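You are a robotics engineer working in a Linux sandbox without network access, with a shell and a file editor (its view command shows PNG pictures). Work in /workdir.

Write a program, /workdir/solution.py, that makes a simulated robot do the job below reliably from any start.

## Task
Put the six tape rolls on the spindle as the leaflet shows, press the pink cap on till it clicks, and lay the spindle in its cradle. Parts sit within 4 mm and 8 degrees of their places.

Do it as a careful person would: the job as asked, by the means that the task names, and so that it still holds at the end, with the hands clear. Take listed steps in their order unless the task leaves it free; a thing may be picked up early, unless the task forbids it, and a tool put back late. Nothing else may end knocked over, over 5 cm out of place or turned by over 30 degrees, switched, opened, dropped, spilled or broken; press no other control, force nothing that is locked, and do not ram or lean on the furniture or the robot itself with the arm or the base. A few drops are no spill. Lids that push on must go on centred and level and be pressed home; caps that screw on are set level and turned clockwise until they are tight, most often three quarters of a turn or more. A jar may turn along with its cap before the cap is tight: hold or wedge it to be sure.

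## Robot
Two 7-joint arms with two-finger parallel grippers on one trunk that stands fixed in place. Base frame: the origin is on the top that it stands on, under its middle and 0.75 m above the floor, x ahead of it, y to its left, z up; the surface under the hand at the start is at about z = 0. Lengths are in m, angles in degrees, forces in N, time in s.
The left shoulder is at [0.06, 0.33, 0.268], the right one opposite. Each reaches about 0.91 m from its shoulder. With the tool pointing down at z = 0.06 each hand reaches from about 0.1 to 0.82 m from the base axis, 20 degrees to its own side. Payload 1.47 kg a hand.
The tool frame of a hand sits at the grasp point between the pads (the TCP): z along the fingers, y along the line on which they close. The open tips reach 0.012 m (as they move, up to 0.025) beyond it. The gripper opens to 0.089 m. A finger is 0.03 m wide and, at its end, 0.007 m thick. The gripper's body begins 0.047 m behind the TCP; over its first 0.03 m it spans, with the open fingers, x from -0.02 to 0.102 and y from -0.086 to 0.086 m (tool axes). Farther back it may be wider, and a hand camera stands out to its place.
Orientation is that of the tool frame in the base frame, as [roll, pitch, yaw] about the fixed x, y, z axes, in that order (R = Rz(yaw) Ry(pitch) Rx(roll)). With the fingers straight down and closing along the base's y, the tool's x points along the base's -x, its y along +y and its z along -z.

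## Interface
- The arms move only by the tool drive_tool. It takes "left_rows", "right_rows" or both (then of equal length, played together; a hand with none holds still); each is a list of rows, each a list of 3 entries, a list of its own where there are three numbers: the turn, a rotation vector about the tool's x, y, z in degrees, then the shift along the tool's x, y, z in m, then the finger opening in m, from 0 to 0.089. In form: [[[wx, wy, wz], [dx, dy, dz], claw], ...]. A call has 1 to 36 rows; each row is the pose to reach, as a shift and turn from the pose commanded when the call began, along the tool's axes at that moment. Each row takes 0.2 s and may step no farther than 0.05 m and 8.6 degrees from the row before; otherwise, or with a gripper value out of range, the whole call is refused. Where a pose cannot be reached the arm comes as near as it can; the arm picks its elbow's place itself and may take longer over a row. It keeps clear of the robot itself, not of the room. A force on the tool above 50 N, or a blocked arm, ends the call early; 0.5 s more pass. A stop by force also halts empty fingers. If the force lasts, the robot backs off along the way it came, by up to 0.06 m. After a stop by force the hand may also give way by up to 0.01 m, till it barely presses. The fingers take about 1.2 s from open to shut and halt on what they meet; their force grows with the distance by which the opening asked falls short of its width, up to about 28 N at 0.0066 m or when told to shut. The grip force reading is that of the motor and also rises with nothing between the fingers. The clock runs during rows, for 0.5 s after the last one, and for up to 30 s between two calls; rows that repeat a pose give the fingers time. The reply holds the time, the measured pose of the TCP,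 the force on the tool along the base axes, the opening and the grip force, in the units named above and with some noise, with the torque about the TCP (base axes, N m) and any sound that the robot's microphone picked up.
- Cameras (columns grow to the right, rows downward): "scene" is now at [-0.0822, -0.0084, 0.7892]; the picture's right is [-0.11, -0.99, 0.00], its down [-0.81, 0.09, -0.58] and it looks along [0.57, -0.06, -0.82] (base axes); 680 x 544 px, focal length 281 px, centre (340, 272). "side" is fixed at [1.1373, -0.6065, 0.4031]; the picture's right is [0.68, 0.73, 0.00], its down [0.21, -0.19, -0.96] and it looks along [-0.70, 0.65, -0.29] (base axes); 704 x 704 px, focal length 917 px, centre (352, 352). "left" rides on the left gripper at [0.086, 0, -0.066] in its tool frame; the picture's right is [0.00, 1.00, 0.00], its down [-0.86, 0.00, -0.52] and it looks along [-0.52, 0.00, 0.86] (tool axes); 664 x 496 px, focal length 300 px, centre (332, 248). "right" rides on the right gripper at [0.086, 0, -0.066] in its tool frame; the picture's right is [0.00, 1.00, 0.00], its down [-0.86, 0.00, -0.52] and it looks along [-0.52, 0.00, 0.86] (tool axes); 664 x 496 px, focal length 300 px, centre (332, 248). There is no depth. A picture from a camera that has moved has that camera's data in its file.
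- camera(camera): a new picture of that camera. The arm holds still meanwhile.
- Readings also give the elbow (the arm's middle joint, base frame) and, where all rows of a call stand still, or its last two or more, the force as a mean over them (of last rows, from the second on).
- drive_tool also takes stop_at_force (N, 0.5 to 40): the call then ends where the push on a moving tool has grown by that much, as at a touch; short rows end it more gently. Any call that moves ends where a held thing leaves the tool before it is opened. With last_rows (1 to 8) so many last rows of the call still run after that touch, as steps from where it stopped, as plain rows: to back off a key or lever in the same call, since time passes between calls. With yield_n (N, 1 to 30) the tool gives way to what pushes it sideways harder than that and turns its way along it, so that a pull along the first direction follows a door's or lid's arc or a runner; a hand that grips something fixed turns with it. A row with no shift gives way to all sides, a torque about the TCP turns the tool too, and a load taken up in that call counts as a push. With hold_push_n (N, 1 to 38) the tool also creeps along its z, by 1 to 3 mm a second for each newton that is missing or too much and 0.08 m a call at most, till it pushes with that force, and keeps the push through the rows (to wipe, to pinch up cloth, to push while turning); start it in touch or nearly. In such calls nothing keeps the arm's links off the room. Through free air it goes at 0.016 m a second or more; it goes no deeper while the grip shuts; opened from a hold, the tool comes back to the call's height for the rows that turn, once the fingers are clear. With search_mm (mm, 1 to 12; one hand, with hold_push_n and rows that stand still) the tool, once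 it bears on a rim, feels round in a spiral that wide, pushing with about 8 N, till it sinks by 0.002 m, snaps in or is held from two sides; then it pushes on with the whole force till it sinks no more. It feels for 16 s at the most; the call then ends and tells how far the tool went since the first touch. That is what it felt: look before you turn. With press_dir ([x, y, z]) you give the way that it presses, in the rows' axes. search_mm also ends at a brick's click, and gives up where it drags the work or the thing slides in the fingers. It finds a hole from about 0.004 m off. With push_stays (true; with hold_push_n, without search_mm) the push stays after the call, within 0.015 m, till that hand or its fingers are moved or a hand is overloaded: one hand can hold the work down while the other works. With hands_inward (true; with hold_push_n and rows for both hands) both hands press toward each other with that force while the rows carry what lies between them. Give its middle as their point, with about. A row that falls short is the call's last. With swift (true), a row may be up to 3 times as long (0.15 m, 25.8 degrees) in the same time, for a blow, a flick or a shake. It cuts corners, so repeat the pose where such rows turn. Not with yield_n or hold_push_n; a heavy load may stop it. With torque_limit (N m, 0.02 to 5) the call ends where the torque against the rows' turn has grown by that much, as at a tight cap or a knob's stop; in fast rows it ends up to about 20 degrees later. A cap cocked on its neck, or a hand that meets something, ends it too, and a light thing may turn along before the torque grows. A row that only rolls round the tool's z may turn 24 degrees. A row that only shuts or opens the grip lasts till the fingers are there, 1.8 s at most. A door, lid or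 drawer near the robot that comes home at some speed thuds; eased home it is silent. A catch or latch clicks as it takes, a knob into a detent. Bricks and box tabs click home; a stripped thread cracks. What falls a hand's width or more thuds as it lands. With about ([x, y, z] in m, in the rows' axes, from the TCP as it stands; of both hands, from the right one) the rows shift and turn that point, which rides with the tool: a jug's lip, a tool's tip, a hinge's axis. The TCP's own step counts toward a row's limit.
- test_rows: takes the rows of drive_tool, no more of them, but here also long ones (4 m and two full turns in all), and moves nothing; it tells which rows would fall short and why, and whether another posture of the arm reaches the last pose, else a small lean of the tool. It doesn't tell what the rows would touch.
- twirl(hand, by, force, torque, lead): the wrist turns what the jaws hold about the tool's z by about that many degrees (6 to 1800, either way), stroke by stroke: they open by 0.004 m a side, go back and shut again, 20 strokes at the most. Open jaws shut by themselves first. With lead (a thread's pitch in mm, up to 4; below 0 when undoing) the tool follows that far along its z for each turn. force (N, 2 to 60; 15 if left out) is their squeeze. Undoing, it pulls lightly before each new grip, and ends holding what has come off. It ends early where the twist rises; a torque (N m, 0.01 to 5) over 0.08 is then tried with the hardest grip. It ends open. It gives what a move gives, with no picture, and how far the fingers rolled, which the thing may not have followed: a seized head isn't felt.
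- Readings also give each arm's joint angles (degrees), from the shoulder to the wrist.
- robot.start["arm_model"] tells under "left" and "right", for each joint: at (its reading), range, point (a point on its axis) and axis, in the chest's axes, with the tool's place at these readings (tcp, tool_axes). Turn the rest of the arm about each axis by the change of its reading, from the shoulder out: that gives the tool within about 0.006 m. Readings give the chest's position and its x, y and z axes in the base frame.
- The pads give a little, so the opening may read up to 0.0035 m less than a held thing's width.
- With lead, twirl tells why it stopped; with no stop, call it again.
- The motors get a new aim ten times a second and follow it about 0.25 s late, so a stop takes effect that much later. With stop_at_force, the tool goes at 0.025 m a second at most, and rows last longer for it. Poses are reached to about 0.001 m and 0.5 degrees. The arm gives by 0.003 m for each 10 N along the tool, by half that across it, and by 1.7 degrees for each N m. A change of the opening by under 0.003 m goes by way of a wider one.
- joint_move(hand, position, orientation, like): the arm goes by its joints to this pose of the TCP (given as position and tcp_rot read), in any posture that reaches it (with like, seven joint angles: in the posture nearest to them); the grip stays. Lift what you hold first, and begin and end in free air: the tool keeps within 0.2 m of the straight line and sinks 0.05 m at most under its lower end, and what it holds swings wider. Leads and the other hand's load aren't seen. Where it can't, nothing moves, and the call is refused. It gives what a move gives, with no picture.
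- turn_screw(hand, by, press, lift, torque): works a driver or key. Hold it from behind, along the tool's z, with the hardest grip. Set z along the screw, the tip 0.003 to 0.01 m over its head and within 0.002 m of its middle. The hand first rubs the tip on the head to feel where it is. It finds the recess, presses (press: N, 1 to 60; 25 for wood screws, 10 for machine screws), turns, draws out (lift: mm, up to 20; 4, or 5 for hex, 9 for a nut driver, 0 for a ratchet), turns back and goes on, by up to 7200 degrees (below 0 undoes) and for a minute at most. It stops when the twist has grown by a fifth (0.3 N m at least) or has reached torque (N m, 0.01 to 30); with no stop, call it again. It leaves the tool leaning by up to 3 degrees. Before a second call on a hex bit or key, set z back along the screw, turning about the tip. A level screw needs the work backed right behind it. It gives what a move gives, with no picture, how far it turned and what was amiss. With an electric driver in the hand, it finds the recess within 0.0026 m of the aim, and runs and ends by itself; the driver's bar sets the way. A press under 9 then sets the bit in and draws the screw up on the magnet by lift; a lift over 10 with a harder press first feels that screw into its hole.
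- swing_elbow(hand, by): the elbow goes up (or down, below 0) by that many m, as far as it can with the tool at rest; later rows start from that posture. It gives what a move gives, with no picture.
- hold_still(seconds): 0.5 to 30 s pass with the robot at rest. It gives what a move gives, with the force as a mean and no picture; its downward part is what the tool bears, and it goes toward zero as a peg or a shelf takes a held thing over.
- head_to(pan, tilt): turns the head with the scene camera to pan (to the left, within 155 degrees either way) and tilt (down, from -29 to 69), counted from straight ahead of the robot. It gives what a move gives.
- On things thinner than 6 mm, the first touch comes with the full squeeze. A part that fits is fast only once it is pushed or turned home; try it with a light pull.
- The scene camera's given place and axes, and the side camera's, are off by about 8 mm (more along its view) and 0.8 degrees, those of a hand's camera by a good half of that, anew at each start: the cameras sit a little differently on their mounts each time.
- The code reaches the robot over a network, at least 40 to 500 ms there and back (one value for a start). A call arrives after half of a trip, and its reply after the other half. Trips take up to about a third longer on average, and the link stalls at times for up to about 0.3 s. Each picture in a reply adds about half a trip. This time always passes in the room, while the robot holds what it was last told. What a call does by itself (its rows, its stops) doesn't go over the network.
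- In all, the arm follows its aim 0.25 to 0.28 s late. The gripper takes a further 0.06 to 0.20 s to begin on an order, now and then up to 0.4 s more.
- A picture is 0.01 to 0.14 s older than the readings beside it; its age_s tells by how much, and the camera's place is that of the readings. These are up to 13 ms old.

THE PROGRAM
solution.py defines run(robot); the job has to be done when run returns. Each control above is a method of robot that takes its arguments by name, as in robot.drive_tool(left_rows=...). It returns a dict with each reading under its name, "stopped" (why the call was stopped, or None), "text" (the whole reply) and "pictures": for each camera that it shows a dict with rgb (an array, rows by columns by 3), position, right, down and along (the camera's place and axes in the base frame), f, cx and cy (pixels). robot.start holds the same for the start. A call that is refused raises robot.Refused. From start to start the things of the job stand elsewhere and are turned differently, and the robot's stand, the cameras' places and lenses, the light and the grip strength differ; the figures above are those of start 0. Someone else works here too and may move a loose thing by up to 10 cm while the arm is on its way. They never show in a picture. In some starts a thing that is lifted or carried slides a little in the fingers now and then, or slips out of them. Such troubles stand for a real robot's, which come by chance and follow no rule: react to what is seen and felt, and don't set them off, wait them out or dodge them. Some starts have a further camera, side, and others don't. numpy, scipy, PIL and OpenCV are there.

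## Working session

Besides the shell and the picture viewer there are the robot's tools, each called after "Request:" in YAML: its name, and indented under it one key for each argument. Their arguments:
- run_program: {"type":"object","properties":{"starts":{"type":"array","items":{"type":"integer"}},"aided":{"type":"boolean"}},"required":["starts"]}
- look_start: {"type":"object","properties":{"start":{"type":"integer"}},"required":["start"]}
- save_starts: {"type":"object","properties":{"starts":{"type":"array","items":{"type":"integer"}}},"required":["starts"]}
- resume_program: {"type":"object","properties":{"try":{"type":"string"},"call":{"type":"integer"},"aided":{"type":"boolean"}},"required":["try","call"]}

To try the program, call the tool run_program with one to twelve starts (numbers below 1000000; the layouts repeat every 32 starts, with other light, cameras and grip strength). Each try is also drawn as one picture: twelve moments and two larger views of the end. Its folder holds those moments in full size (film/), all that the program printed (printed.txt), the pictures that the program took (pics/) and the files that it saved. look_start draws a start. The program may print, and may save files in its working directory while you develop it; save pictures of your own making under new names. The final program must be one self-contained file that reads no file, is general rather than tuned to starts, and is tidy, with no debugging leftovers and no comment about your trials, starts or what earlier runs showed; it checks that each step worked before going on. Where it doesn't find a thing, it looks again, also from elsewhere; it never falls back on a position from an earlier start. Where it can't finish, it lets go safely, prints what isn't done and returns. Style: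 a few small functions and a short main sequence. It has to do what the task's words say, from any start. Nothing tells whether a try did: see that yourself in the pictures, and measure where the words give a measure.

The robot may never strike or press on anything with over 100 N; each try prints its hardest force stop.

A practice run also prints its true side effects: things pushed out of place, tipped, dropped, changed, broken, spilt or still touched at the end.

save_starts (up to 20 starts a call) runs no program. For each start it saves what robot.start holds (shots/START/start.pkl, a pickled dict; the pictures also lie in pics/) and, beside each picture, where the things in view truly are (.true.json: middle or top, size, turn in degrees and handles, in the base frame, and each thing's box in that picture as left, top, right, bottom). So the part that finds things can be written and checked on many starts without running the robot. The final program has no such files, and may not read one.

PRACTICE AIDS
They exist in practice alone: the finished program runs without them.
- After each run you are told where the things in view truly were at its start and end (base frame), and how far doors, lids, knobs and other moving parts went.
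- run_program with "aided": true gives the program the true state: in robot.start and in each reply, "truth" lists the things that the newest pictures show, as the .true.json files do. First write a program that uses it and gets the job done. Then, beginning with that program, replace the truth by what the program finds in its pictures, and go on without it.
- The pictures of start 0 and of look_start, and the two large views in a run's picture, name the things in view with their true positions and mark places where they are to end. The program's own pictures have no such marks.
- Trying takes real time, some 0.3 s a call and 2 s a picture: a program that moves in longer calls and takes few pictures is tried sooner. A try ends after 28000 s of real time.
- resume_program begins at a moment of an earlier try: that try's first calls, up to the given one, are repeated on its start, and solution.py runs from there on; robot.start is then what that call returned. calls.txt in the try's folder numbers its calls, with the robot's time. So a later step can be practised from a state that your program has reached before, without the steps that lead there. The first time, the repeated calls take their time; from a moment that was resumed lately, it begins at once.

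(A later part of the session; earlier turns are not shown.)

```bash
cd /workdir; ls; ls runs; wc -l src/*.py dev/hooks.py; cat runs/009_start20/dev.log | cut -c1-260 | tail -80
```

```text
dev
pics
runs
shots
show_truth.py
solution.py
src
start0
003_start0
004_start0
005_start0
005_start1
005_start14
005_start3
005_start5
005_start8
006_start0
006_start20
006_start6
008_start0
008_start1
008_start10
008_start13
008_start15
008_start2
008_start3
008_start4
008_start5
008_start6
008_start7
008_start8
009_start20
  155 src/p1_geometry.py
  106 src/p2_things.py
  217 src/p3_vision.py
  137 src/p4_arms.py
  185 src/p5_bench.py
   86 src/p6_job.py
   57 dev/hooks.py
  943 total
  #1 4.1 l joint  [440.4 370.2 299.7] w88.6 F [ 0.3 -1.   0. ] q [ 11 -19 -14 124  -5  75  -2] dq3 y487   
  #2 7.8 r joint  [ 440.1 -370.4  300.2] w89.0 F [-0.4 -0.6  0.4] q [ 11 -19 -14 124  -5  75  -2] dq3 y487   
  #3 9.0 l drive  [440.4 370.  299.7] w88.6 F [ 0.5 -0.6 -0.4] q [ 11 -19 -14 124  -5  75  -2]  y487   {"left joints allow a turn about the tool's z of": [230.0, -180.0]}
  #4 12.8 l joint  [419.7 180.  299.8] w88.6 F [0.5 0.4 0.4] q [  23  -17   -1  123    0   74 -147] dq1 y474   
  #7 17.2 l joint  [460.   60.3 260.4] w88.6 F [ 0.2 -0.3 -0.7] q [ 28   1   6 110   0  69 -56] dq6 y419   
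  #10 21.3 l joint  [549.8 140.3 260.1] w88.6 F [ 0.1  0.2 -0.2] q [ 23  10  -2 100   0  71  21] dq2 y422   
  #13 24.8 l joint  [430.2  19.5 220. ] w88.6 F [ 0.5 -0.3 -0.5] q [ 28  12   2 104  22  78  53] dq2 y400   
  #16 28.4 l joint  [439.3 280.7 280.1] w88.6 F [0.4 0.5 0.6] q [ 28 -19 -18 127  -6  72 103] dq0 y500   
  #19 33.0 l joint  [440.2 370.5 300.1] w88.6 F [-0.3  1.3 -0.6] q [ 13 -20 -17 124  -6  75  -1] dq1 y491   
  #22 35.7 r drive  [ 439.9 -370.2  300. ] w89.0 F [0.  0.4 0.3] q [ 11 -19 -14 124  -5  75  -2]  y487   {"right joints allow a turn about the tool's z of": [180.0, -230.0]}
  #23 39.6 r joint  [ 420.5 -179.7  299.9] w89.0 F [-0.7  0.1  0.1] q [  22  -17    0  123    0   74 -148] dq0 y473   
  #26 44.0 r joint  [459.6 -59.5 260.2] w89.0 F [0.  0.2 1. ] q [ 28   1   6 110   0  69 -56] dq6 y418   
  #29 48.2 r joint  [ 549.8 -140.3  260.4] w89.0 F [-0.3 -0.8 -1.1] q [ 23  10  -2 100   0  70  21] dq2 y422   
  #32 51.6 r joint  [430.1 -19.6 219.6] w89.0 F [-0.4 -0.1  0.3] q [ 28  12   2 104  21  78  53] dq2 y399   
  #35 55.2 r joint  [ 439.8 -280.3  279.8] w89.0 F [ 0.5  0.3 -0.1] q [ 27 -19 -17 127  -6  72 103] dq0 y500   
  #38 59.9 r joint  [ 440.3 -370.   299.6] w89.0 F [ 0.   0.2 -0.4] q [ 13 -20 -16 124  -6  75  -1] dq1 y491   
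    M12 leaflet sup 0.53 col 0.68 moved [-2.9 10.7  0. ] [0.  0.  1.6]
    M6 cradle sup 0.77 col 0.91 moved [-0.2  3.3  0.7] [-0.1 -0.   0.1] err [ 0.7 -0.3 -0.3] tilt 0.1/0
    M6 spindle sup 0.75 col 0.99 moved [ 0.7 -0.3 -0.2] [-0.  -0.1 -1.5] err [ 0.7 -0.3 -0.2] tilt 0.1/0
    M6 red roll sup 0.89 col 0.66 moved [ 1.7 -1.1 -0. ] [ 0.1 -0.1 -7.2] err [ 0.7 -0.1 -0. ] tilt 0.2/0
    M6 orange roll sup 0.91 col 0.64 moved [-1.5 -2.4 -7.2] [0.3 0.2 0.8] err [ 0.5 -0.4 -0.2] tilt 0.3/0
    M6 yellow roll sup 0.86 col 0.66 moved [-1.  -1.1 -2.9] [ 1.2 13.   8.8] err [ 1.  -0.1  1.1] tilt 13.1/13
    M6 green roll sup 0.89 col 0.71 moved [-0.4 -0.1 -3. ] [0.5 0.1 5.8] err [ 0.6 -0.1 -0. ] tilt 0.5/0
    M6 blue roll sup 0.90 col 0.66 moved [-0.5 -1.6 -7.9] [ 0.4  0.1 10.9] err [0.5 0.4 0.1] tilt 0.4/0
    M6 purple roll sup 0.88 col 0.70 moved [ 0.7  1.9 -6.7] [-0.  -0.2 -3. ] err [ 0.7 -0.1  0.3] tilt 0.2/0
    M6 pink cap sup 0.92 col 0.98 moved [2.2 0.2 1.5] [ 1.4 22.3  6.7] err [1.2 0.2 0.5] tilt 22.4/23
== stand_spindle cpu 27
  #41 93.5 r joint  [ 468.8 -181.9  183.8] w89.0 F [-0.1 -0.2  0.5] q [ 24  -4  -4 129   0  55   6] dq4 y450 L60  
    M1 spindle sup 0.64 col 0.95 moved [-0.6 -0.2 -0.6] [0.  0.3 0. ] err [ 0.1 -0.3 -0.8] tilt 0.2/0
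  #44 97.5 r drive  [ 467.9 -178.9  168. ] w44.0 F [-0.4  0.2 -0.6] q [ 24  -2  -4 130   0  52   6]  y447 L61  {"right joints allow a turn about the tool's z of": [170.0, -180.0]}
    M1 spindle sup 0.70 col 0.93 moved [ 0.5 -0.   0.4] [ 0.1 -0.1 -0. ] err [ 0.5 -0.4 -0.5] tilt 0.1/0
  #47 100.9 r drive  [ 468.5 -181.4  138.2] w44.0 F [-0.5 -0.4  0.4] q [ 24   0  -4 132   0  47   5]  y442 L60  {"right joints allow a turn about the tool's z of": [170.0, -180.0]}
    M1 spindle sup 0.67 col 0.95 moved [-0.2 -0.1 -0.2] [-0.   0.1  0. ] err [ 0.3 -0.5 -0.6] tilt 0.3/0
  #50 105.2 r drive {'stop_at_force': 5} [ 468.1 -180.6  106.9] w44.0 F [-0.5 -1.   0.4] q [ 23   4  -4 134   1  42   5]  y435 L60  {"right joints allow a turn about the tool's z of": [170.0, -180.0]}
  #51 107.0 r drive  [ 468.2 -180.6  107.1] w28.6 F [ 0.1 -0.8  0.5] q [ 23   4  -4 134   1  42   5]  y435 L60  {"right joints allow a turn about the tool's z of": [170.0, -180.0]}
  #52 108.9 r drive {'stop_at_force': 15} [ 468.2 -180.1  127.4] w28.6 F [ 0.   0.8 -0.3] q [ 23   2  -3 133   1  45   5]  y439 L60  {"right joints allow a turn about the tool's z of": [170.0, -180.0]}
  #53 111.3 r drive  [ 468.4 -180.7  194.3] w28.6 F [ 0.6  0.4 -0.1] q [ 23  -4  -3 128   0  57   5]  y451 L59  {"right joints allow a turn about the tool's z of": [170.0, -180.0]}
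  #54 113.5 r joint  [390.8 -41.4 192.8] w28.6 F [ 0.4  0.1 -0.5] q [ 33  -4   8 127   1  56  11] dq8 y422 L72  
    M1 spindle sup 0.70 col 0.91 moved [-2.1 -0.8  1.3] [ 0.2 -2.9  0. ] err [-1.3 -1.9  0.3] tilt 3.1/0
    M1 socket sup 0.84 col 0.95 moved [-0.3 -0.5 -1.2] [ 0.  0. -0.]
  #57 118.3 r drive  [392.1 -37.8 128.3] w28.6 F [-0.1 -0.3 -0.4] q [ 33   5   8 129   0  50  11]  y398 L72  {"right joints allow a turn about the tool's z of": [160.0, -180.0]}
    M1 spindle sup 0.67 col 0.89 moved [-2.2  0.6 -2.1] [-0.1 -1.5 -0. ] err [-3.5 -2.1 -1.1] tilt 1.4/3
    M1 socket sup 0.60 col 0.34 moved [-0.4 -0.3 -0.2] [ 0.  0. -0.]
  #60 121.6 r drive  [394.4 -36.7 125.2] w28.6 F [ 0.2 -0.3 -0.4] q [ 33   6   8 127   0  51  11]  y394 L72  {"right joints allow a turn about the tool's z of": [160.0, -190.0]}
  #61 123.7 r drive {'stop_at_force': 4} [396.5 -37.4 116.1] w28.6 F [0.3 2.  0.2] q [ 32   7   8 127   0  50  10]  y392 L71  {"right joints allow a turn about the tool's z of": [160.0, -190.0]}
  #62 125.2 r drive {'stop_at_force': 5} [395.8 -37.  109.9] w28.6 F [0.  1.1 4.4] q [ 32   8   8 128   0  49  11]  y390 L72  {"right joints allow a turn about the tool's z of": [160.0, -190.0]}
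  #63 126.7 r drive  [394.7 -37.8 107.8] w44.7 F [ 1.  -1.1  0.7] q [ 32   8   8 128   0  48  11]  y390 L72  {"right joints allow a turn about the tool's z of": [160.0, -190.0]}
  #64 128.7 r drive  [399.2 -35.6 168.3] w44.7 F [ 0.4 -0.6  0.1] q [ 32   3   9 123   0  58  10]  y403 L71  {"right joints allow a turn about the tool's z of": [160.0, -180.0]}
    M1 spindle sup 0.69 col 0.92 moved [-0.2 -0.2  0.1] [ 0.4 -0.5  0. ] err [-0.4 -1.2 -2.3] tilt 0.7/0
== thread red cpu 46
  #67 140.8 r drive  [398.8 -34.6 196.3] w44.7 F [0.  0.7 0. ] q [ 32   1   9 120   1  63  10]  y409 L71  {"right joints allow a turn about the tool's z of": [160.0, -180.0]}
  #68 142.3 r joint  [348.3  82.2 197.4] w44.7 F [-0.3 -0.2  0. ] q [ 38   0  16 126   2  42  -6] dq16 y388 L79  
    M1 red roll sup 0.86 col 0.80 moved [-1.8 -0.2  0.8] [-0.8 12.3 -0.1] err [-0.  -1.7  0.8] tilt 12.2/0
  #71 146.6 r drive  [355.4  94.6  96.3] w60.6 F [-0.7 -0.2 -0.2] q [ 41  19  15 116  -8  46   2]  y339 L82  {"right joints allow a turn about the tool's z of": [210.0, -210.0]}
    M1 red roll sup 0.47 col 0.76 moved [-1.9 -0.5  2.2] [-3.5  6.5  0. ] err [-0.3 -3.1  3.3] tilt 19.2/0
  #74 149.9 r drive  [355.2 101.1  67.1] w60.6 F [ 0.1 -0.8  0.9] q [ 45  27  14 108 -13  52   6]  y328 L82  {"right joints allow a turn about the tool's z of": [210.0, -210.0]}
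    M1 red roll sup 0.34 col 0.73 moved [ 0.5  0.7 -0.4] [ 5.3 -5.7 -0.2] err [-0.7 -2.5  2.7] tilt 13.1/0
TROUBLE the red roll is not where it was
Traceback (most recent call last):
  File "solution.py", line 939, in run
    try: _run(_Robot(robot))
         ~~~~^^^^^^^^^^^^^^^
  File "solution.py", line 882, in run
    thread(bench, colour)
    ~~~~~~^^^^^^^^^^^^^^^
  File "solution.py", line 933, in g
    def g(b,*a): _L('==',name,*a,'cpu %.0f'%_tm.process_time()); return f(b,*a)
                                                                        ~^^^^^^
  File "solution.py", line 839, in thread
    arm = bench.take(roll, (spindle.pose @ goal)[None])
  File "solution.py", line 740, in take
    self.check(thing, arm.look(), slack_of(1.5, 1.5, 0.7, 2, 2, 0))
    ~~~~~~~~~~^^^^^^^^^^^^^^^^^^^^^^^^^^^^^^^^^^^^^^^^^^^^^^^^^^^^^
  File "solution.py", line 752, in check
    raise Trouble(f"the {thing.name} is not where it was")
<run_path>.Trouble: the red roll is not where it was

END cpu 55
```

```bash
cd /workdir; cat src/p1_geometry.py src/p2_things.py
```

```text
"""Build the washi tape rack: rolls onto the spindle, cap on, spindle into the cradle.

The spindle is loaded while it stands in the wooden socket on the mat. Things are found by
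their colour and measured by fitting their outlines to the pictures of the hand cameras.
Poses are 4 x 4 matrices in the base frame; lengths are in m, profiles in mm, angles in degrees.
"""
from functools import cached_property
from itertools import chain

import cv2
import numpy as np
from numpy.linalg import inv, norm
from scipy.spatial.transform import Rotation

ROLLS = ("red", "orange", "yellow", "green", "blue", "purple")  # the leaflet's order
MM = 0.001


class Trouble(Exception):
    """A step did not work out."""


# ---------------------------------------------------------------- geometry

def twist(steps):
    """Poses from rows of three shifts and a rotation vector."""
    steps = np.asarray(steps, float)
    pose = np.zeros(steps.shape[:-1] + (4, 4))
    turns = Rotation.from_rotvec(steps[..., 3:].reshape(-1, 3), degrees=True)
    pose[..., :3, :3] = turns.as_matrix().reshape(steps.shape[:-1] + (3, 3))
    pose[..., :3, 3], pose[..., 3, 3] = steps[..., :3], 1
    return pose


def shift(x=0, y=0, z=0):
    return twist(np.stack(np.broadcast_arrays(x, y, z, 0, 0, 0), -1))


def turn(x=0, y=0, z=0):
    return twist(np.stack(np.broadcast_arrays(0, 0, 0, x, y, z), -1))


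def turn_of(pose):
    return Rotation.from_matrix(pose[..., :3, :3]).as_rotvec(degrees=True)


def levelled(pose, direction=(0, 0, 1)):
    """The pose turned about its own z till its y is square to this direction."""
    x, y, _ = direction @ pose[:3, :3]
    return pose @ turn(z=np.degrees(np.arctan2(y, x)))


def placed(pose, points):
    return points @ np.swapaxes(pose[..., :3, :3], -1, -2) + pose[..., None, :3, 3]


def unit(vectors):
    return vectors / (norm(vectors, axis=-1, keepdims=True) + 1e-12)


def grid(*axes):
    return np.stack(np.meshgrid(*axes, indexing="ij"), -1)


def polygon_distance(corners, a, b):
    """Signed distance of the points (a, b) from a polygon, below 0 inside."""
    side = np.roll(corners, -1, 0) - corners
    a, b = a[..., None] - corners[:, 0], b[..., None] - corners[:, 1]
    along = np.clip((a * side[:, 0] + b * side[:, 1]) / (side ** 2).sum(1), 0, 1)
    distance = np.hypot(a - along * side[:, 0], b - along * side[:, 1]).min(-1)
    crossed = ((b >= 0) != (b >= side[:, 1])) & ((a * side[:, 1] < b * side[:, 0]) == (side[:, 1] > 0))
    return np.where(crossed.sum(-1) % 2, -distance, distance)


def line(start, end):
    count = int(np.clip(norm(np.subtract(end, start)) / (3 * MM), 2, 40))
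    return np.linspace(start, end, count + 2)[1:-1]


class Round:
    """A profile of (radius, z) turned about an upright axis. A radius below 0 closes an end."""

    def __init__(self, colour, profile, x=0, z=0):
        self.colour, self.profile, self.middle = colour, np.array(profile) * MM, np.array([x, 0, z]) * MM
        radius, heights = self.profile[:, 0].max(), self.profile[:, 1]
        self.bounds = self.middle + [[-radius, -radius, heights.min()], [radius, radius, heights.max()]]

    def distance(self, points):
        x, y, z = np.moveaxis(points - self.middle, -1, 0)
        return polygon_distance(self.profile, np.hypot(x, y), z)

    def curves(self, eye):
        x, y, _ = eye - self.middle
        for (radius, z), (next_radius, next_z) in zip(self.profile, np.roll(self.profile, -1, 0)):
            if radius > 0:
                angle = np.linspace(0, 2 * np.pi, int(radius / (0.4 * MM)) + 6, endpoint=False)
                yield self.middle + np.stack([radius * np.cos(angle), radius * np.sin(angle), z + 0 * angle], 1)
            if 0 < radius == next_radius < np.hypot(x, y) and next_z > z:
                for angle in np.arctan2(y, x) + np.arccos(radius / np.hypot(x, y)) * np.array([-1, 1]):
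                    rim = radius * np.cos(angle), radius * np.sin(angle)
                    yield self.middle + line((*rim, z), (*rim, next_z))


class Prism:
    """A profile of (y, z) drawn out along x."""

    def __init__(self, colour, profile, *ends):
        self.colour, self.profile, self.ends = colour, np.array(profile) * MM, np.array(ends) * MM
        self.bounds = np.c_[self.ends, [self.profile.min(0), self.profile.max(0)]]

    def distance(self, points):
        x, y, z = np.moveaxis(points, -1, 0)
        across, along = polygon_distance(self.profile, y, z), np.maximum(self.ends[0] - x, x - self.ends[1])
        return np.where((across > 0) & (along > 0), np.hypot(across, along), np.maximum(across, along))

    def curves(self, eye):
        for corner, following in zip(self.profile, np.roll(self.profile, -1, 0)):
            yield line((self.ends[0], *corner), (self.ends[1], *corner))
            for x in self.ends:
                yield line((x, *corner), (x, *following))


class Thing:
    """A rigid thing made of coloured parts, with the ways it can lie and be held, and its pose once found."""

    def __init__(self, name, parts, lies=(), width=None, grasps=()):
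        self.name, self.parts, self.lies, self.width, self.grasps = name, parts, lies, width, grasps
        self.pose = None
        corners = np.vstack([part.bounds for part in parts])
        self.bounds = np.array([corners.min(0), corners.max(0)])
        self.corners = grid(*self.bounds.T).reshape(-1, 3)

    def distance(self, points, within=0.03):
        """Signed distance of points from the thing; beyond `within` it is only a lower bound."""
        local = placed(inv(self.pose), points)
        distance = np.maximum(self.bounds[0] - local, local - self.bounds[1]).max(-1)
        near = distance < within
        distance[near] = np.min([part.distance(local[near]) for part in self.parts], 0)
        return distance

    def outline(self, eye):
        """Points and directions of the edges that a camera at `eye` may see, in the thing's frame."""
        curves = [curve for part in self.parts for curve in part.curves(placed(inv(self.pose), eye[None])[0])]
        return np.vstack(curves), unit(np.vstack([np.gradient(curve, axis=0) for curve in curves]))

    def scatter(self, low, high):
        """Points at a signed distance from `low` to `high`, each with the colour of the nearest part."""
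        points = np.random.default_rng(0).uniform(self.bounds[0] - high, self.bounds[1] + high, (20000, 3))
        distance = np.array([part.distance(points) for part in self.parts])
        kept = (low < distance.min(0)) & (distance.min(0) < high)
        return points[kept], np.array([part.colour for part in self.parts])[distance.argmin(0)[kept]]

    @cached_property
    def filling(self):
        return [column[:200] for column in self.scatter(-1, -MM)]


# ---------------------------------------------------------------- the things of the job

SHADES = {  # (hue, saturation) of each colour, with the light balanced on the mat
    "red": [(0, 0.58), (357, 0.42)], "orange": [(27, 0.6), (25, 0.48)], "yellow": [(53, 0.6), (56, 0.42)],
    "green": [(142, 0.4), (100, 0.4)], "blue": [(216, 0.58), (215, 0.42)], "purple": [(258, 0.45), (255, 0.33)],
    "pink": [(330, 0.4), (315, 0.25)], "wood": [(31, 0.47), (33, 0.4), (33, 0.32)], "table": [(41, 0.37), (42, 0.29), (46, 0.22)],
    "white": [(45, 0.09), (210, 0.07)], "mat": [(209, 0.2)]}
MAT_RGB = np.array([0.9, 1.0, 1.1])
COLOUR = {name: number for number, name in enumerate(SHADES)}

ROLL = [(22.45, -7.2), (22.45, 7.2), (16.9, 7.2), (15.4, 7.2), (15.4, -7.2), (16.9, -7.2)]
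CAP = [(21, -3.75), (21, 3.75), (5.1, 3.75), (5.1, -3.75)]
SPINDLE = [(-9, -66.5), (5, -66.5), (5, -52.6), (21, -52.6), (21, -45.3), (14.3, -45.3), (14.3, 44.5), (5, 44.5),
           (5, 66.5), (-9, 66.5)]
SOCKET = [(18, 8), (18, 23), (5.2, 23), (5.2, 8)]
CRADLE_END = [(29.7, 12.4), (19.7, 40), (16, 56), (8.7, 56), (5.7, 52), (5.7, 42), (2.5, 39)]
SEATS = dict(zip(ROLLS, np.arange(-37.5, 38, 15)), pink=49)  # mm along the spindle from its middle
SOCKET_X = -60  # mm from the mat's middle
IN_SOCKET = shift(z=0.0757)  # the spindle's pose in the socket
IN_CRADLE = shift(z=0.044) @ turn(y=90)  # the spindle's pose in the cradle
AROUND = np.arange(0, 360, 15)


def mirrored(half):
    return half + [(-y, z) for y, z in reversed(half)]


def lies(heights, tilts=(0,), yaws=(0,)):
    return [shift(z=z * MM) @ turn(z=yaw) @ turn(y=tilt) for z in heights for tilt in tilts for yaw in yaws]


def hand_down(yaw=0, pitch=0):
    """Fingers down with the camera's side toward `yaw`; `pitch` lowers that side."""
    return turn(z=yaw) @ turn(x=180) @ turn(y=-np.asarray(pitch))


def ring(colour, profile, name):
    """A roll or the cap. It is held across its rim, with the pads' lowest corner just above its underside."""
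    radius, bottom = np.array(profile[0]) * MM
    grasps = []
    for pitch in (0, 12, -12, 25, -25, 40, -40, 55, -55):
        sideways = np.clip(0.6 * pitch, -9, 9) * MM
        height = bottom + 1.6 * MM + (15 * MM - abs(sideways)) * np.sin(np.radians(abs(pitch)))
        grasp = shift(z=height) @ hand_down(0, pitch) @ shift(-sideways, 0, -fingertip(2 * radius))
        grasps.append((abs(pitch) / 25, grasp))
    ways = lies((6, 11, 16, 23, 31)) + lies([27], [90], AROUND[:12])
    return Thing(name, [Round(COLOUR[colour], profile)], ways, 2 * radius, grasps)


def rod(name, parts, ways, width, holds):
    """The spindle, bare or loaded. A hold is its cost, pitch, height, and how far the tips pass the axis."""
    grasps = [(cost, shift(z=height * MM) @ hand_down(0, pitch) @ shift(z=beyond * MM - fingertip(width)))
              for cost, pitch, height, beyond in holds]
    return Thing(name, parts, ways, width, grasps)


def catalogue():
    things = {colour: ring(colour, ROLL, f"{colour} roll") for colour in ROLLS}
    things["pink"] = ring("pink", CAP, "pink cap")
    bare = [Round(COLOUR["white"], SPINDLE)]
    ways = lies((67, 75)) + [lie for z, tilt in ((64, 25), (54, 45), (40, 65), (23, 93)) for lie in lies([z], [tilt], AROUND)]
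    holds = [(abs(pitch) / 60 + (beyond < 12) / 3, pitch, 21, beyond)
             for pitch in (0, 20, -20, 45, -45, 60, -60, 75, -75) for beyond in (12, 6)]
    things["spindle"] = rod("spindle", bare, ways, 0.0286, holds)
    load = [Round(COLOUR[colour], ROLL if colour in ROLLS else CAP, z=z) for colour, z in SEATS.items()]
    holds = [(abs(abs(pitch) - 70) / 40, pitch, 0, 12) for pitch in (60, -60, 70, -70, 80, -80, 90, -90)]
    things["rack"] = rod("loaded spindle", bare + load, lies([76]) + lies((27, 50), [90], AROUND), 0.0449, holds)
    wood, end, askew = COLOUR["wood"], mirrored(CRADLE_END), np.arange(-9, 10, 3)
    cradle = [Prism(wood, mirrored([(31.6, 2.8), (31.6, 12.4)]), -62.5, 62.5),
              Prism(wood, end, 55.3, 62.7), Prism(wood, end, -62.7, -55.3)]
    things["cradle"] = Thing("cradle", cradle, lies((1, 7), [0], np.arange(0, 180, 10)))
    slab = Prism(COLOUR["mat"], mirrored([(259.6, 0), (259.6, 8)]), -129.6, 129.6)
    things["mat"] = Thing("mat", [slab, Round(wood, SOCKET, x=SOCKET_X)], lies([0], [0], askew))
    things["socket"] = Thing("socket", [Round(wood, SOCKET)])
    face = Prism(COLOUR["white"], [(0, 0), (10, 0), (143, 260), (135, 265)], -210, 210)
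    things["leaflet"] = Thing("leaflet", [face], lies([0], [0], 90 + askew))
    return things


def fingertip(opening):
    """How far the fingertips reach beyond the TCP."""
    return np.sqrt(0.055 ** 2 - (opening / 2 - 0.009) ** 2) - 0.03


def finger_boxes(opening):
    """Corners (low, high) of the fingertips, fingers and finger links in the tool frame."""
    gap, tip = opening / 2 / MM, fingertip(opening) / MM
    boxes = np.array([[(-15, gap, tip - 11), (15, gap + 7, tip)], [(-15, gap, tip - 45), (15, gap + 13, tip - 11)],
                      [(-9, gap, -85), (9, 54 + 0.75 * gap, tip - 48)]])
    return np.vstack([boxes, np.sort(boxes * [1, -1, 1], 1)]) * MM


def hand_points(opening):
    """Points on the hand's surface in the tool frame, and the room that each is to keep."""
    body = np.array([[(-20, -50, -90), (30, 50, -47)], [(-38, -45, -150), (38, 45, -90)],
                     [(-55, -17, -115), (-30, 17, -75)], [(76, -14, -95), (106, 14, -60)],
                     [(38, -8, -125), (76, 8, -90)]]) * MM
    points, room = [], []
    for boxes, spacing, margin in ((finger_boxes(opening), 0.011, 0.001), (body, 0.018, 0.006)):
        for low, high in boxes:
            cells = grid(*(np.linspace(a, b, int((b - a) / spacing) + 2) for a, b in zip(low, high))).reshape(-1, 3)
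            points.append(cells[((cells == low) | (cells == high)).any(1)])
            room += [margin] * len(points[-1])
    return np.vstack(points), np.array(room)
```

```bash
cd /workdir; cat src/p3_vision.py
```

```text
# ---------------------------------------------------------------- seeing

WORKPLACE = np.array([[0.2, -0.52], [0.66, 0.52]])  # the part of the table that is searched, in x and y
SURE = 0.35  # the least support at which a thing counts as seen


def palette():
    """The colour number of each hue (degrees) and saturation (per cent)."""
    numbers, hue, saturation = np.array([(COLOUR[name], *shade) for name in SHADES for shade in SHADES[name]]).T
    hues, saturations = np.moveaxis(grid(np.arange(361), np.arange(101) / 100)[:, :, None], -1, 0)
    apart = abs(saturations * np.exp(1j * np.radians(hues)) - saturation * np.exp(1j * np.radians(hue)))
    return numbers[apart.argmin(-1)].astype(np.int8)


PALETTE = palette()


class View:
    """A picture of an arm's camera."""

    def __init__(self, arm, picture):
        self.arm, self.focal, self.centre = arm, picture["f"], np.array([picture["cx"], picture["cy"]])
        self.image = cv2.GaussianBlur(picture["rgb"].astype(np.float32), (0, 0), 0.7)
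        self.nominal = shift(*picture["position"])
        axes = np.array([picture["right"], picture["down"], picture["along"]])
        self.nominal[:3, :3] = Rotation.from_matrix(axes.T).as_matrix()
        fingers = sum(self.cover(placed(arm.pose, grid(*box.T).reshape(-1, 3))) for box in finger_boxes(arm.opening))
        self.open = cv2.erode(np.uint8(fingers == 0), np.ones((11, 11), np.uint8), borderValue=0) > 0

    @property
    def pose(self):
        return self.nominal @ self.arm.mount

    def project(self, points):
        local = placed(inv(self.pose), points)
        return local[..., :2] / np.maximum(local[..., 2:], 1e-4) * self.focal + self.centre

    def cover(self, points):
        """The mask of the pixels that the hull of these points covers."""
        mask = np.zeros(self.image.shape[:2], np.uint8)
        ahead = points[placed(inv(self.pose), points)[:, 2] > 0.01]
        return cv2.fillConvexPoly(mask, cv2.convexHull(self.project(ahead).astype(np.int32)), 1) if len(ahead) else mask

    def at(self, layer, points):
        """What a layer of the picture holds where these points show."""
        column, row = np.moveaxis(self.project(points) + 0.5, -1, 0)
        return layer[row.clip(0, layer.shape[0] - 1).astype(int), column.clip(0, layer.shape[1] - 1).astype(int)]

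    @cached_property
    def colours(self):
        """The colour number of each pixel, -1 where the picture tells nothing."""
        hue, saturation, value = cv2.split(cv2.cvtColor(self.image * self.arm.gains, cv2.COLOR_RGB2HSV))
        colours = PALETTE[hue.round().astype(int), (100 * saturation).round().astype(int)]
        return np.where(self.open & (value > 25), colours, np.int8(-1))

    @cached_property
    def edginess(self):
        """For each pixel, the edge near it: its strength (0 to 1) times cos and sin of twice its normal's angle."""
        across, down = (cv2.Sobel(np.log(self.image + 20), -1, *order) / 8 for order in ((1, 0), (0, 1)))
        doubled = np.stack([across ** 2 - down ** 2, 2 * across * down], -1).sum(2)
        strength = (across ** 2 + down ** 2).sum(2, keepdims=True)
        return cv2.GaussianBlur(doubled / (strength + 0.003) * self.open[..., None], (0, 0), 1.0)

    def contour(self, thing, others):
        """The points of the thing's edges that show here (in its frame), and the edges' normals in the picture."""
        eye = self.pose[:3, 3]
        points, directions = thing.outline(eye)
        world = placed(thing.pose, points)
        shown = np.flatnonzero(self.at(self.open, world))
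        for cover in (thing, *others):
            rays = world[shown, None] + (eye - world[shown, None]) * np.geomspace(0.004, 0.8, 50)[:, None]
            shown = shown[(cover.distance(rays, within=0) > -0.1 * MM).all(1)]
        along = self.project(placed(thing.pose, points + 0.1 * MM * directions)) - self.project(world)
        return points[shown], unit(along[shown, ::-1] * [-1, 1])

    def edges(self, points, normals, reach):
        """How far (pixels) along each normal the nearest clear edge lies, and how clear it is (0 to 1)."""
        steps = np.arange(-reach - 1, reach + 1.1, 0.5)
        pixels = self.project(points)[:, None] + steps[:, None] * normals[:, None]
        beside = normals[:, None, ::-1] * [-1, 1]
        profile = np.mean([cv2.remap(self.image, (pixels + side * beside).astype(np.float32), None, cv2.INTER_CUBIC,
                                     borderMode=cv2.BORDER_REPLICATE) for side in (-1, 0, 1)], 0)
        slope = norm(profile[:, 2:] - profile[:, :-2], axis=2)
        before, middle, after, steps = slope[:, :-2], slope[:, 1:-1], slope[:, 2:], steps[2:-2]
        peaks = np.minimum(middle, 40) * ((middle >= before) & (middle >= after))
        best = np.arange(len(points)), (peaks * np.exp(-(steps / reach) ** 2)).argmax(1)
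        fine = 0.25 * (before - after) / np.minimum(before - 2 * middle + after, -1e-6)
        return steps[best[1]] + fine[best].clip(-0.25, 0.25), (peaks[best] / 12).clip(0, 1)

    def leverage(self, points, normals, frame):
        """How far (pixels) the points move along their normals for each unit of a twist in this frame."""
        local = placed(inv(self.pose), points)
        push = np.c_[normals, -(normals * local[:, :2]).sum(1) / local[:, 2]] * self.focal / local[:, 2:]
        push = push @ self.pose[:3, :3].T @ frame[:3, :3]
        return np.c_[push, np.radians(np.cross(placed(inv(frame), points), push))]


def search(thing, views, backdrop=None, region=WORKPLACE):
    """Yield the poses on the table at which the thing's colours fill its shape best, and not its surroundings."""
    step = 0.004 if np.ptp(thing.bounds) < 0.2 else 0.01
    (filling, colours), (shell, shell_colours) = thing.filling, thing.scatter(step, 3 * step)
    top = max(placed(lie, thing.corners)[:, 2].max() for lie in thing.lies)
    cells = grid(np.arange(0, top + step, step), *(np.arange(*ends, step) for ends in region.T))[..., [1, 2, 0]]
    printed = placed(backdrop.pose, backdrop.outline(np.zeros(3))[0]) if backdrop else np.zeros((0, 3))
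    seen = np.array([view.at(np.where(view.cover(printed), -1, view.colours), cells) for view in views])
    rim, (_, rows, columns, _) = int(2 * abs(thing.bounds).max() / step) + 4, cells.shape
    shares = {colour: np.pad(((seen == colour).sum(0) / ((seen >= 0).sum(0) + 0.5)) ** 2,
                             [(0, 0), (rim, rim), (rim, rim)], "edge") for colour in set(colours) | set(shell_colours)}

    def share(points, colours):
        return sum(shares[colour][max(z, 0), rim + x:, rim + y:][:rows, :columns]
                   for (x, y, z), colour in zip((points / step).round().astype(int), colours)) / len(points)

    scores = []
    for lie in thing.lies:
        inside, outside = placed(lie, filling), placed(lie, shell)
        beside = np.flatnonzero((outside[:, 2] > inside[:, 2].min()) & (outside[:, 2] < inside[:, 2].max()))[:150]
        scores.append(share(inside, colours) - share(outside[beside], shell_colours[beside]))
    scores = np.array(scores)
    for tried in range(1, 9):
        lie, x, y = np.unravel_index(scores.argmax(), scores.shape)
        yield shift(*cells[0, x, y]) @ thing.lies[lie]
        scores[:, max(x - tried, 0):x + tried + 1, max(y - tried, 0):y + tried + 1] = -1


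def nudge(thing, views, slack, others):
    """Try poses around the thing's pose, ever closer, and keep the one that suits edges and colours best."""
    chance, (filling, colours) = np.random.default_rng(0), (column[:80] for column in thing.filling)
    for scale in (1, 0.6, 0.35, 0.2):
        steps = chance.normal(size=(600, 6)) * slack * scale
        steps[0] = 0
        poses, score = thing.pose @ twist(steps), np.zeros(len(steps))
        for view in views:
            points, normals = view.contour(thing, others)
            points, (x, y) = points[::len(points) // 150 + 1], normals[::len(points) // 150 + 1].T
            edges = view.at(view.edginess, placed(poses, points)) * np.c_[x * x - y * y, 2 * x * y]
            score += edges.sum((1, 2)) / (len(points) + 10)
            score += 0.5 * (view.at(view.colours, placed(poses, filling)) == colours).mean(1)
        thing.pose = poses[score.argmax()]


def align(thing, views, slack, others=(), reaches=(4, 3, 2, 2), mount_slack=np.zeros(6)):
    """Move the thing, and the cameras on their mounts, till its outline lies on the pictures' edges."""
    slack, total = np.r_[slack, mount_slack], np.zeros(12)
    for reach in reaches:
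        rows = [np.zeros((0, 14))]
        for view in views:
            points, normals = view.contour(thing, others)
            if len(points):
                points = placed(thing.pose, points)
                rows.append(np.c_[view.leverage(points, normals, thing.pose), -view.leverage(points, normals, view.pose),
                                  np.transpose(view.edges(points, normals, reach))])
        rows, step = np.vstack(rows), np.zeros(12)
        leverage, offset, clarity = rows[:, :12] * slack, rows[:, 12], rows[:, 13]
        for _ in range(6):
            weighted = leverage.T * clarity / (1 + ((offset - leverage @ step) * 4 / reach) ** 2)
            step = np.linalg.solve(weighted @ leverage + np.eye(12), weighted @ offset - total)
        total += step
        thing.pose = thing.pose @ twist((step * slack)[:6])
        views[0].arm.mount = views[0].arm.mount @ twist((step * slack)[6:])
    return (clarity * (abs(offset - leverage @ step) < 0.8)).sum() / (len(offset) + 10)


def colour_share(thing, views):
    filling, colours = thing.filling
    seen = np.array([view.at(view.colours, placed(thing.pose, filling)) for view in views])
    return (seen == colours).sum() / ((seen >= 0).sum() + 10)


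def slack_of(*limits):
    """How far a pose may be off in the thing's own frame, from three shifts in mm and three turns."""
    return np.array(limits) * [MM, MM, MM, 1, 1, 1]


def measure(thing, views, slack, others=()):
    """Refine the thing's pose. Returns how well the pictures bear it out, from 0 to 1."""
    nudge(thing, views, slack, others)
    return align(thing, views, slack, others) * min(1, colour_share(thing, views) / 0.4)


def calibrate(arms, views, mat):
    """Balance the cameras on the mat's colour, then find the mat and the cameras' true places on the hands."""
    middle = grid(np.linspace(0.36, 0.54, 12), np.linspace(-0.15, 0.15, 20), [0]).reshape(-1, 3)
    own = {arm: [view for view in views if view.arm is arm] for arm in arms}
    for arm in arms:
        rgb = np.vstack([view.at(view.image, middle)[view.at(view.open, middle)] for view in own[arm]]) + 1
        arm.gains = np.float32(MAT_RGB / np.median(rgb / rgb.mean(1, keepdims=True), axis=0))
    for mat.pose in search(mat, views):
        for arm in arms:
            arm.mount = np.eye(4)
        if all(align(mat, own[arm], slack_of(8, 8, 0.5, 0, 0, 2), (), (30, 22, 16, 12, 8, 5, 3, 2, 2),
                     slack_of(6, 6, 8, 1, 1, 1)) > 0.45 for arm in arms):
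            return
    raise Trouble("the mat was not found")


def find(thing, views, leaflet, others=(), hints=()):
    """Look for the thing at the hinted poses, then all over the workplace. Its pose is None if it was not seen."""
    found = [(SURE, None)]
    for thing.pose in chain(hints, search(thing, views, leaflet)):
        nearness = [view.at(view.open, placed(thing.pose, thing.corners)).mean()
                    / norm((view.pose - thing.pose)[:3, 3]) for view in views]
        nearest = [views[number] for number in np.argsort(nearness)[-6:]]
        found.append((measure(thing, nearest, slack_of(3, 3, 3, 9, 9, 5), others), thing.pose))
        if found[-1][0] > 0.65:
            break
    thing.pose = max(found, key=lambda result: result[0])[1]
    return found


def find_leaflet(leaflet, views):
    """The leaflet is found by its foot, which stands out against the table."""
    foot = Prism(COLOUR["white"], [(0, 0), (40, 0), (40, 12), (6, 12)], *leaflet.bounds[:, 0] / MM)
    leaflet.pose = next(search(Thing(leaflet.name, [foot], leaflet.lies), views, region=np.array([[0.1, -0.5], [0.4, 0.5]])))
    return measure(leaflet, views, slack_of(15, 8, 0, 0, 0, 2))
```

```bash
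cd /workdir; cat src/p4_arms.py
```

```text
# ---------------------------------------------------------------- the arms

WIDE_OPEN = 0.089


class Arm:
    """One arm with its hand, its camera, and the thing that it holds."""

    def __init__(self, robot, side):
        self.robot, self.side, self.sign = robot, side, 1 if side == "left" else -1
        self.reading, self.claw, self.load, self.grip = robot.start, WIDE_OPEN, None, None
        self.mount, self.gains = np.eye(4), None
        model, chest = robot.start["arm_model"][side], np.array(robot.start["chest position"])
        self.zero, self.limits = np.array(model["at"]), np.array(model["range"])
        self.points, self.axes = model["point"] + chest, unit(np.array(model["axis"]))
        self.tool = shift(*model["tcp"] + chest)
        self.tool[:3, :3] = Rotation.from_matrix(np.transpose(model["tool_axes"])).as_matrix()

    def read(self, name):
        return np.array(self.reading[f"{self.side}_{name}"])

    @property
    def opening(self):
        return float(self.read("gripper_width"))

    @property
    def pose(self):
        pose = shift(*self.read("position"))
        pose[:3, :3] = Rotation.from_euler("xyz", self.read("tcp_rot"), degrees=True).as_matrix()
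        return pose

    def links(self, joints):
        """For rows of joint angles: a point on each joint's axis, the axes, and the tool's pose."""
        link, points, axes = np.tile(np.eye(4), (len(joints), 1, 1)), [], []
        for point, axis, angles in zip(self.points, self.axes, (joints - self.zero).T):
            points.append(placed(link, point[None])[:, 0])
            axes.append(link[:, :3, :3] @ axis)
            link = link @ shift(*point) @ turn(*np.outer(axis, angles)) @ shift(*-point)
        return np.stack(points, 1), np.stack(axes, 1), link @ self.tool

    def first_guess(self, poses, swing):
        """Elbow-up joint angles for these poses, with the first joint swung inward from the wrist's bearing."""
        x, y, _ = (poses[:, :3, 3] - 0.25 * poses[:, :3, 2] - self.points[0]).T
        bearing = -self.sign * np.degrees(np.arctan2(y, x))
        across = poses[:, :3, 1]
        roll = bearing + self.sign * np.degrees(np.arctan2(across[:, 0], -across[:, 1]))
        return np.stack(np.broadcast_arrays(bearing + swing, 10, 0, 110, 0, 60, roll), 1).astype(float)

    def solve(self, poses, joints):
        """The joint angles that reach the poses with the first joint kept, and how near its limits each set is."""
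        joints = joints.copy()
        for _ in range(25):
            points, axes, tool = self.links(joints)
            error = np.c_[(poses - tool)[:, :3, 3], 0.3 * np.radians(turn_of(poses @ inv(tool)))]
            effect = np.concatenate([np.cross(axes, tool[:, None, :3, 3] - points), 0.3 * axes], 2)[:, 1:]
            step = np.linalg.solve(effect @ effect.swapaxes(1, 2) + 1e-4 * np.eye(6), effect @ error[..., None])[..., 0]
            joints[:, 1:] += np.degrees(step / np.maximum(1, abs(step).max(1, keepdims=True) / 0.4))
        joints[:, 6] = (joints[:, 6] + 180) % 360 - 180
        spare = np.minimum(joints - self.limits[:, 0], self.limits[:, 1] - joints).min(1)
        spare = np.minimum(spare, 130 - abs(joints[:, [2, 4]]).max(1))
        return joints, np.where(norm(error, axis=1) < 0.001, spare, -1)

    def balls(self, joints):
        """Middles of the balls of 0.055 m radius that cover the arm's links."""
        points, axes, _ = self.links(joints)
        _, shoulder, upper, elbow, wrist, _, flange = np.moveaxis(points, 1, 0)
        _, inward, up, outward, ahead, across, down = np.moveaxis(-self.sign * axes, 1, 0)
        bends = np.stack([shoulder + 0.08 * inward, shoulder + 0.08 * inward + 0.15 * up, shoulder + 0.21 * up, upper,
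                          elbow, elbow - 0.08 * outward, wrist - 0.25 * ahead - 0.05 * outward, wrist - 0.18 * ahead,
                          wrist - 0.06 * across, wrist, flange - 0.1 * down, flange - 0.02 * down], 1)
        return np.concatenate([bends, (bends[:, 1:] + bends[:, :-1]) / 2], 1)

    def outfit(self):
        """Points on the hand and on what it holds in the tool frame, and the room that each is to keep."""
        points, room = hand_points(self.opening)
        if self.load:
            held = placed(self.grip, self.load.outline(np.zeros(3))[0][::5])
            return np.vstack([points, held]), np.r_[room, np.full(len(held), MM)]
        return points, room

    def note(self, reading):
        """Take in a reply. Returns why the move was stopped, if it was."""
        self.reading = reading
        if self.load and self.opening < self.load.width - 0.008:
            lost, self.load = self.load, None
            lost.pose = None
            raise Trouble(f"the {lost.name} is not in the fingers")
        if self.load:
            self.load.pose = self.pose @ self.grip
        return reading["stopped"]

    def play(self, steps, **options):
        rows = [[step[3:], step[:3], self.claw] for step in np.asarray(steps, float).tolist()]
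        return self.note(self.robot.drive_tool(**{f"{self.side}_rows": rows}, **options))

    def way_to(self, pose):
        way = inv(self.pose) @ pose
        return np.r_[way[:3, 3], turn_of(way)]

    def drive(self, pose):
        """Go straight to a pose through free air, easing in and out."""
        way = self.way_to(pose)
        count = min(int(1.6 * max(norm(way[:3]) / 0.025, norm(way[3:]) / 6)) + 2, 35)
        shares = (1 - np.cos(np.linspace(0, np.pi, count + 1)[1:])) / 2
        if stop := self.play(np.outer(np.r_[shares, 1], way)):
            raise Trouble(f"the {self.side} arm was stopped: {stop}")

    def creep(self, pose, force, stride=0.004):
        """Go slowly to a pose, or till the tool meets this force. Returns whether it met it."""
        way = self.way_to(pose)
        count = min(int(max(norm(way[:3]) / stride, norm(way[3:]) / 3)) + 1, 35)
        return bool(self.play(np.outer(np.r_[1:count + 1, count] / count, way), stop_at_force=force))

    def push(self, direction, force, rows=10, **options):
        """Push along a direction of the base frame with this force."""
        self.play(np.zeros((rows, 6)), hold_push_n=force, press_dir=(direction @ self.pose[:3, :3]).tolist(), **options)

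    def set_fingers(self, opening):
        self.claw = opening
        self.play(np.zeros((2, 6)))

    def swing_to(self, joints):
        pose = self.links(joints[None])[2][0]
        angles = Rotation.from_matrix(pose[:3, :3]).as_euler("xyz", degrees=True)
        if stop := self.note(self.robot.joint_move(hand=self.side, position=pose[:3, 3].tolist(),
                                                   orientation=angles.tolist(), like=joints.tolist())):
            raise Trouble(f"the {self.side} arm was stopped: {stop}")

    def look(self):
        self.note(self.robot.hold_still(seconds=0.5))
        return View(self, self.robot.camera(camera=self.side)["pictures"][self.side])

    def holding(self, pose):
        """The tool's pose that puts the load at this pose."""
        return pose @ inv(self.grip)
```

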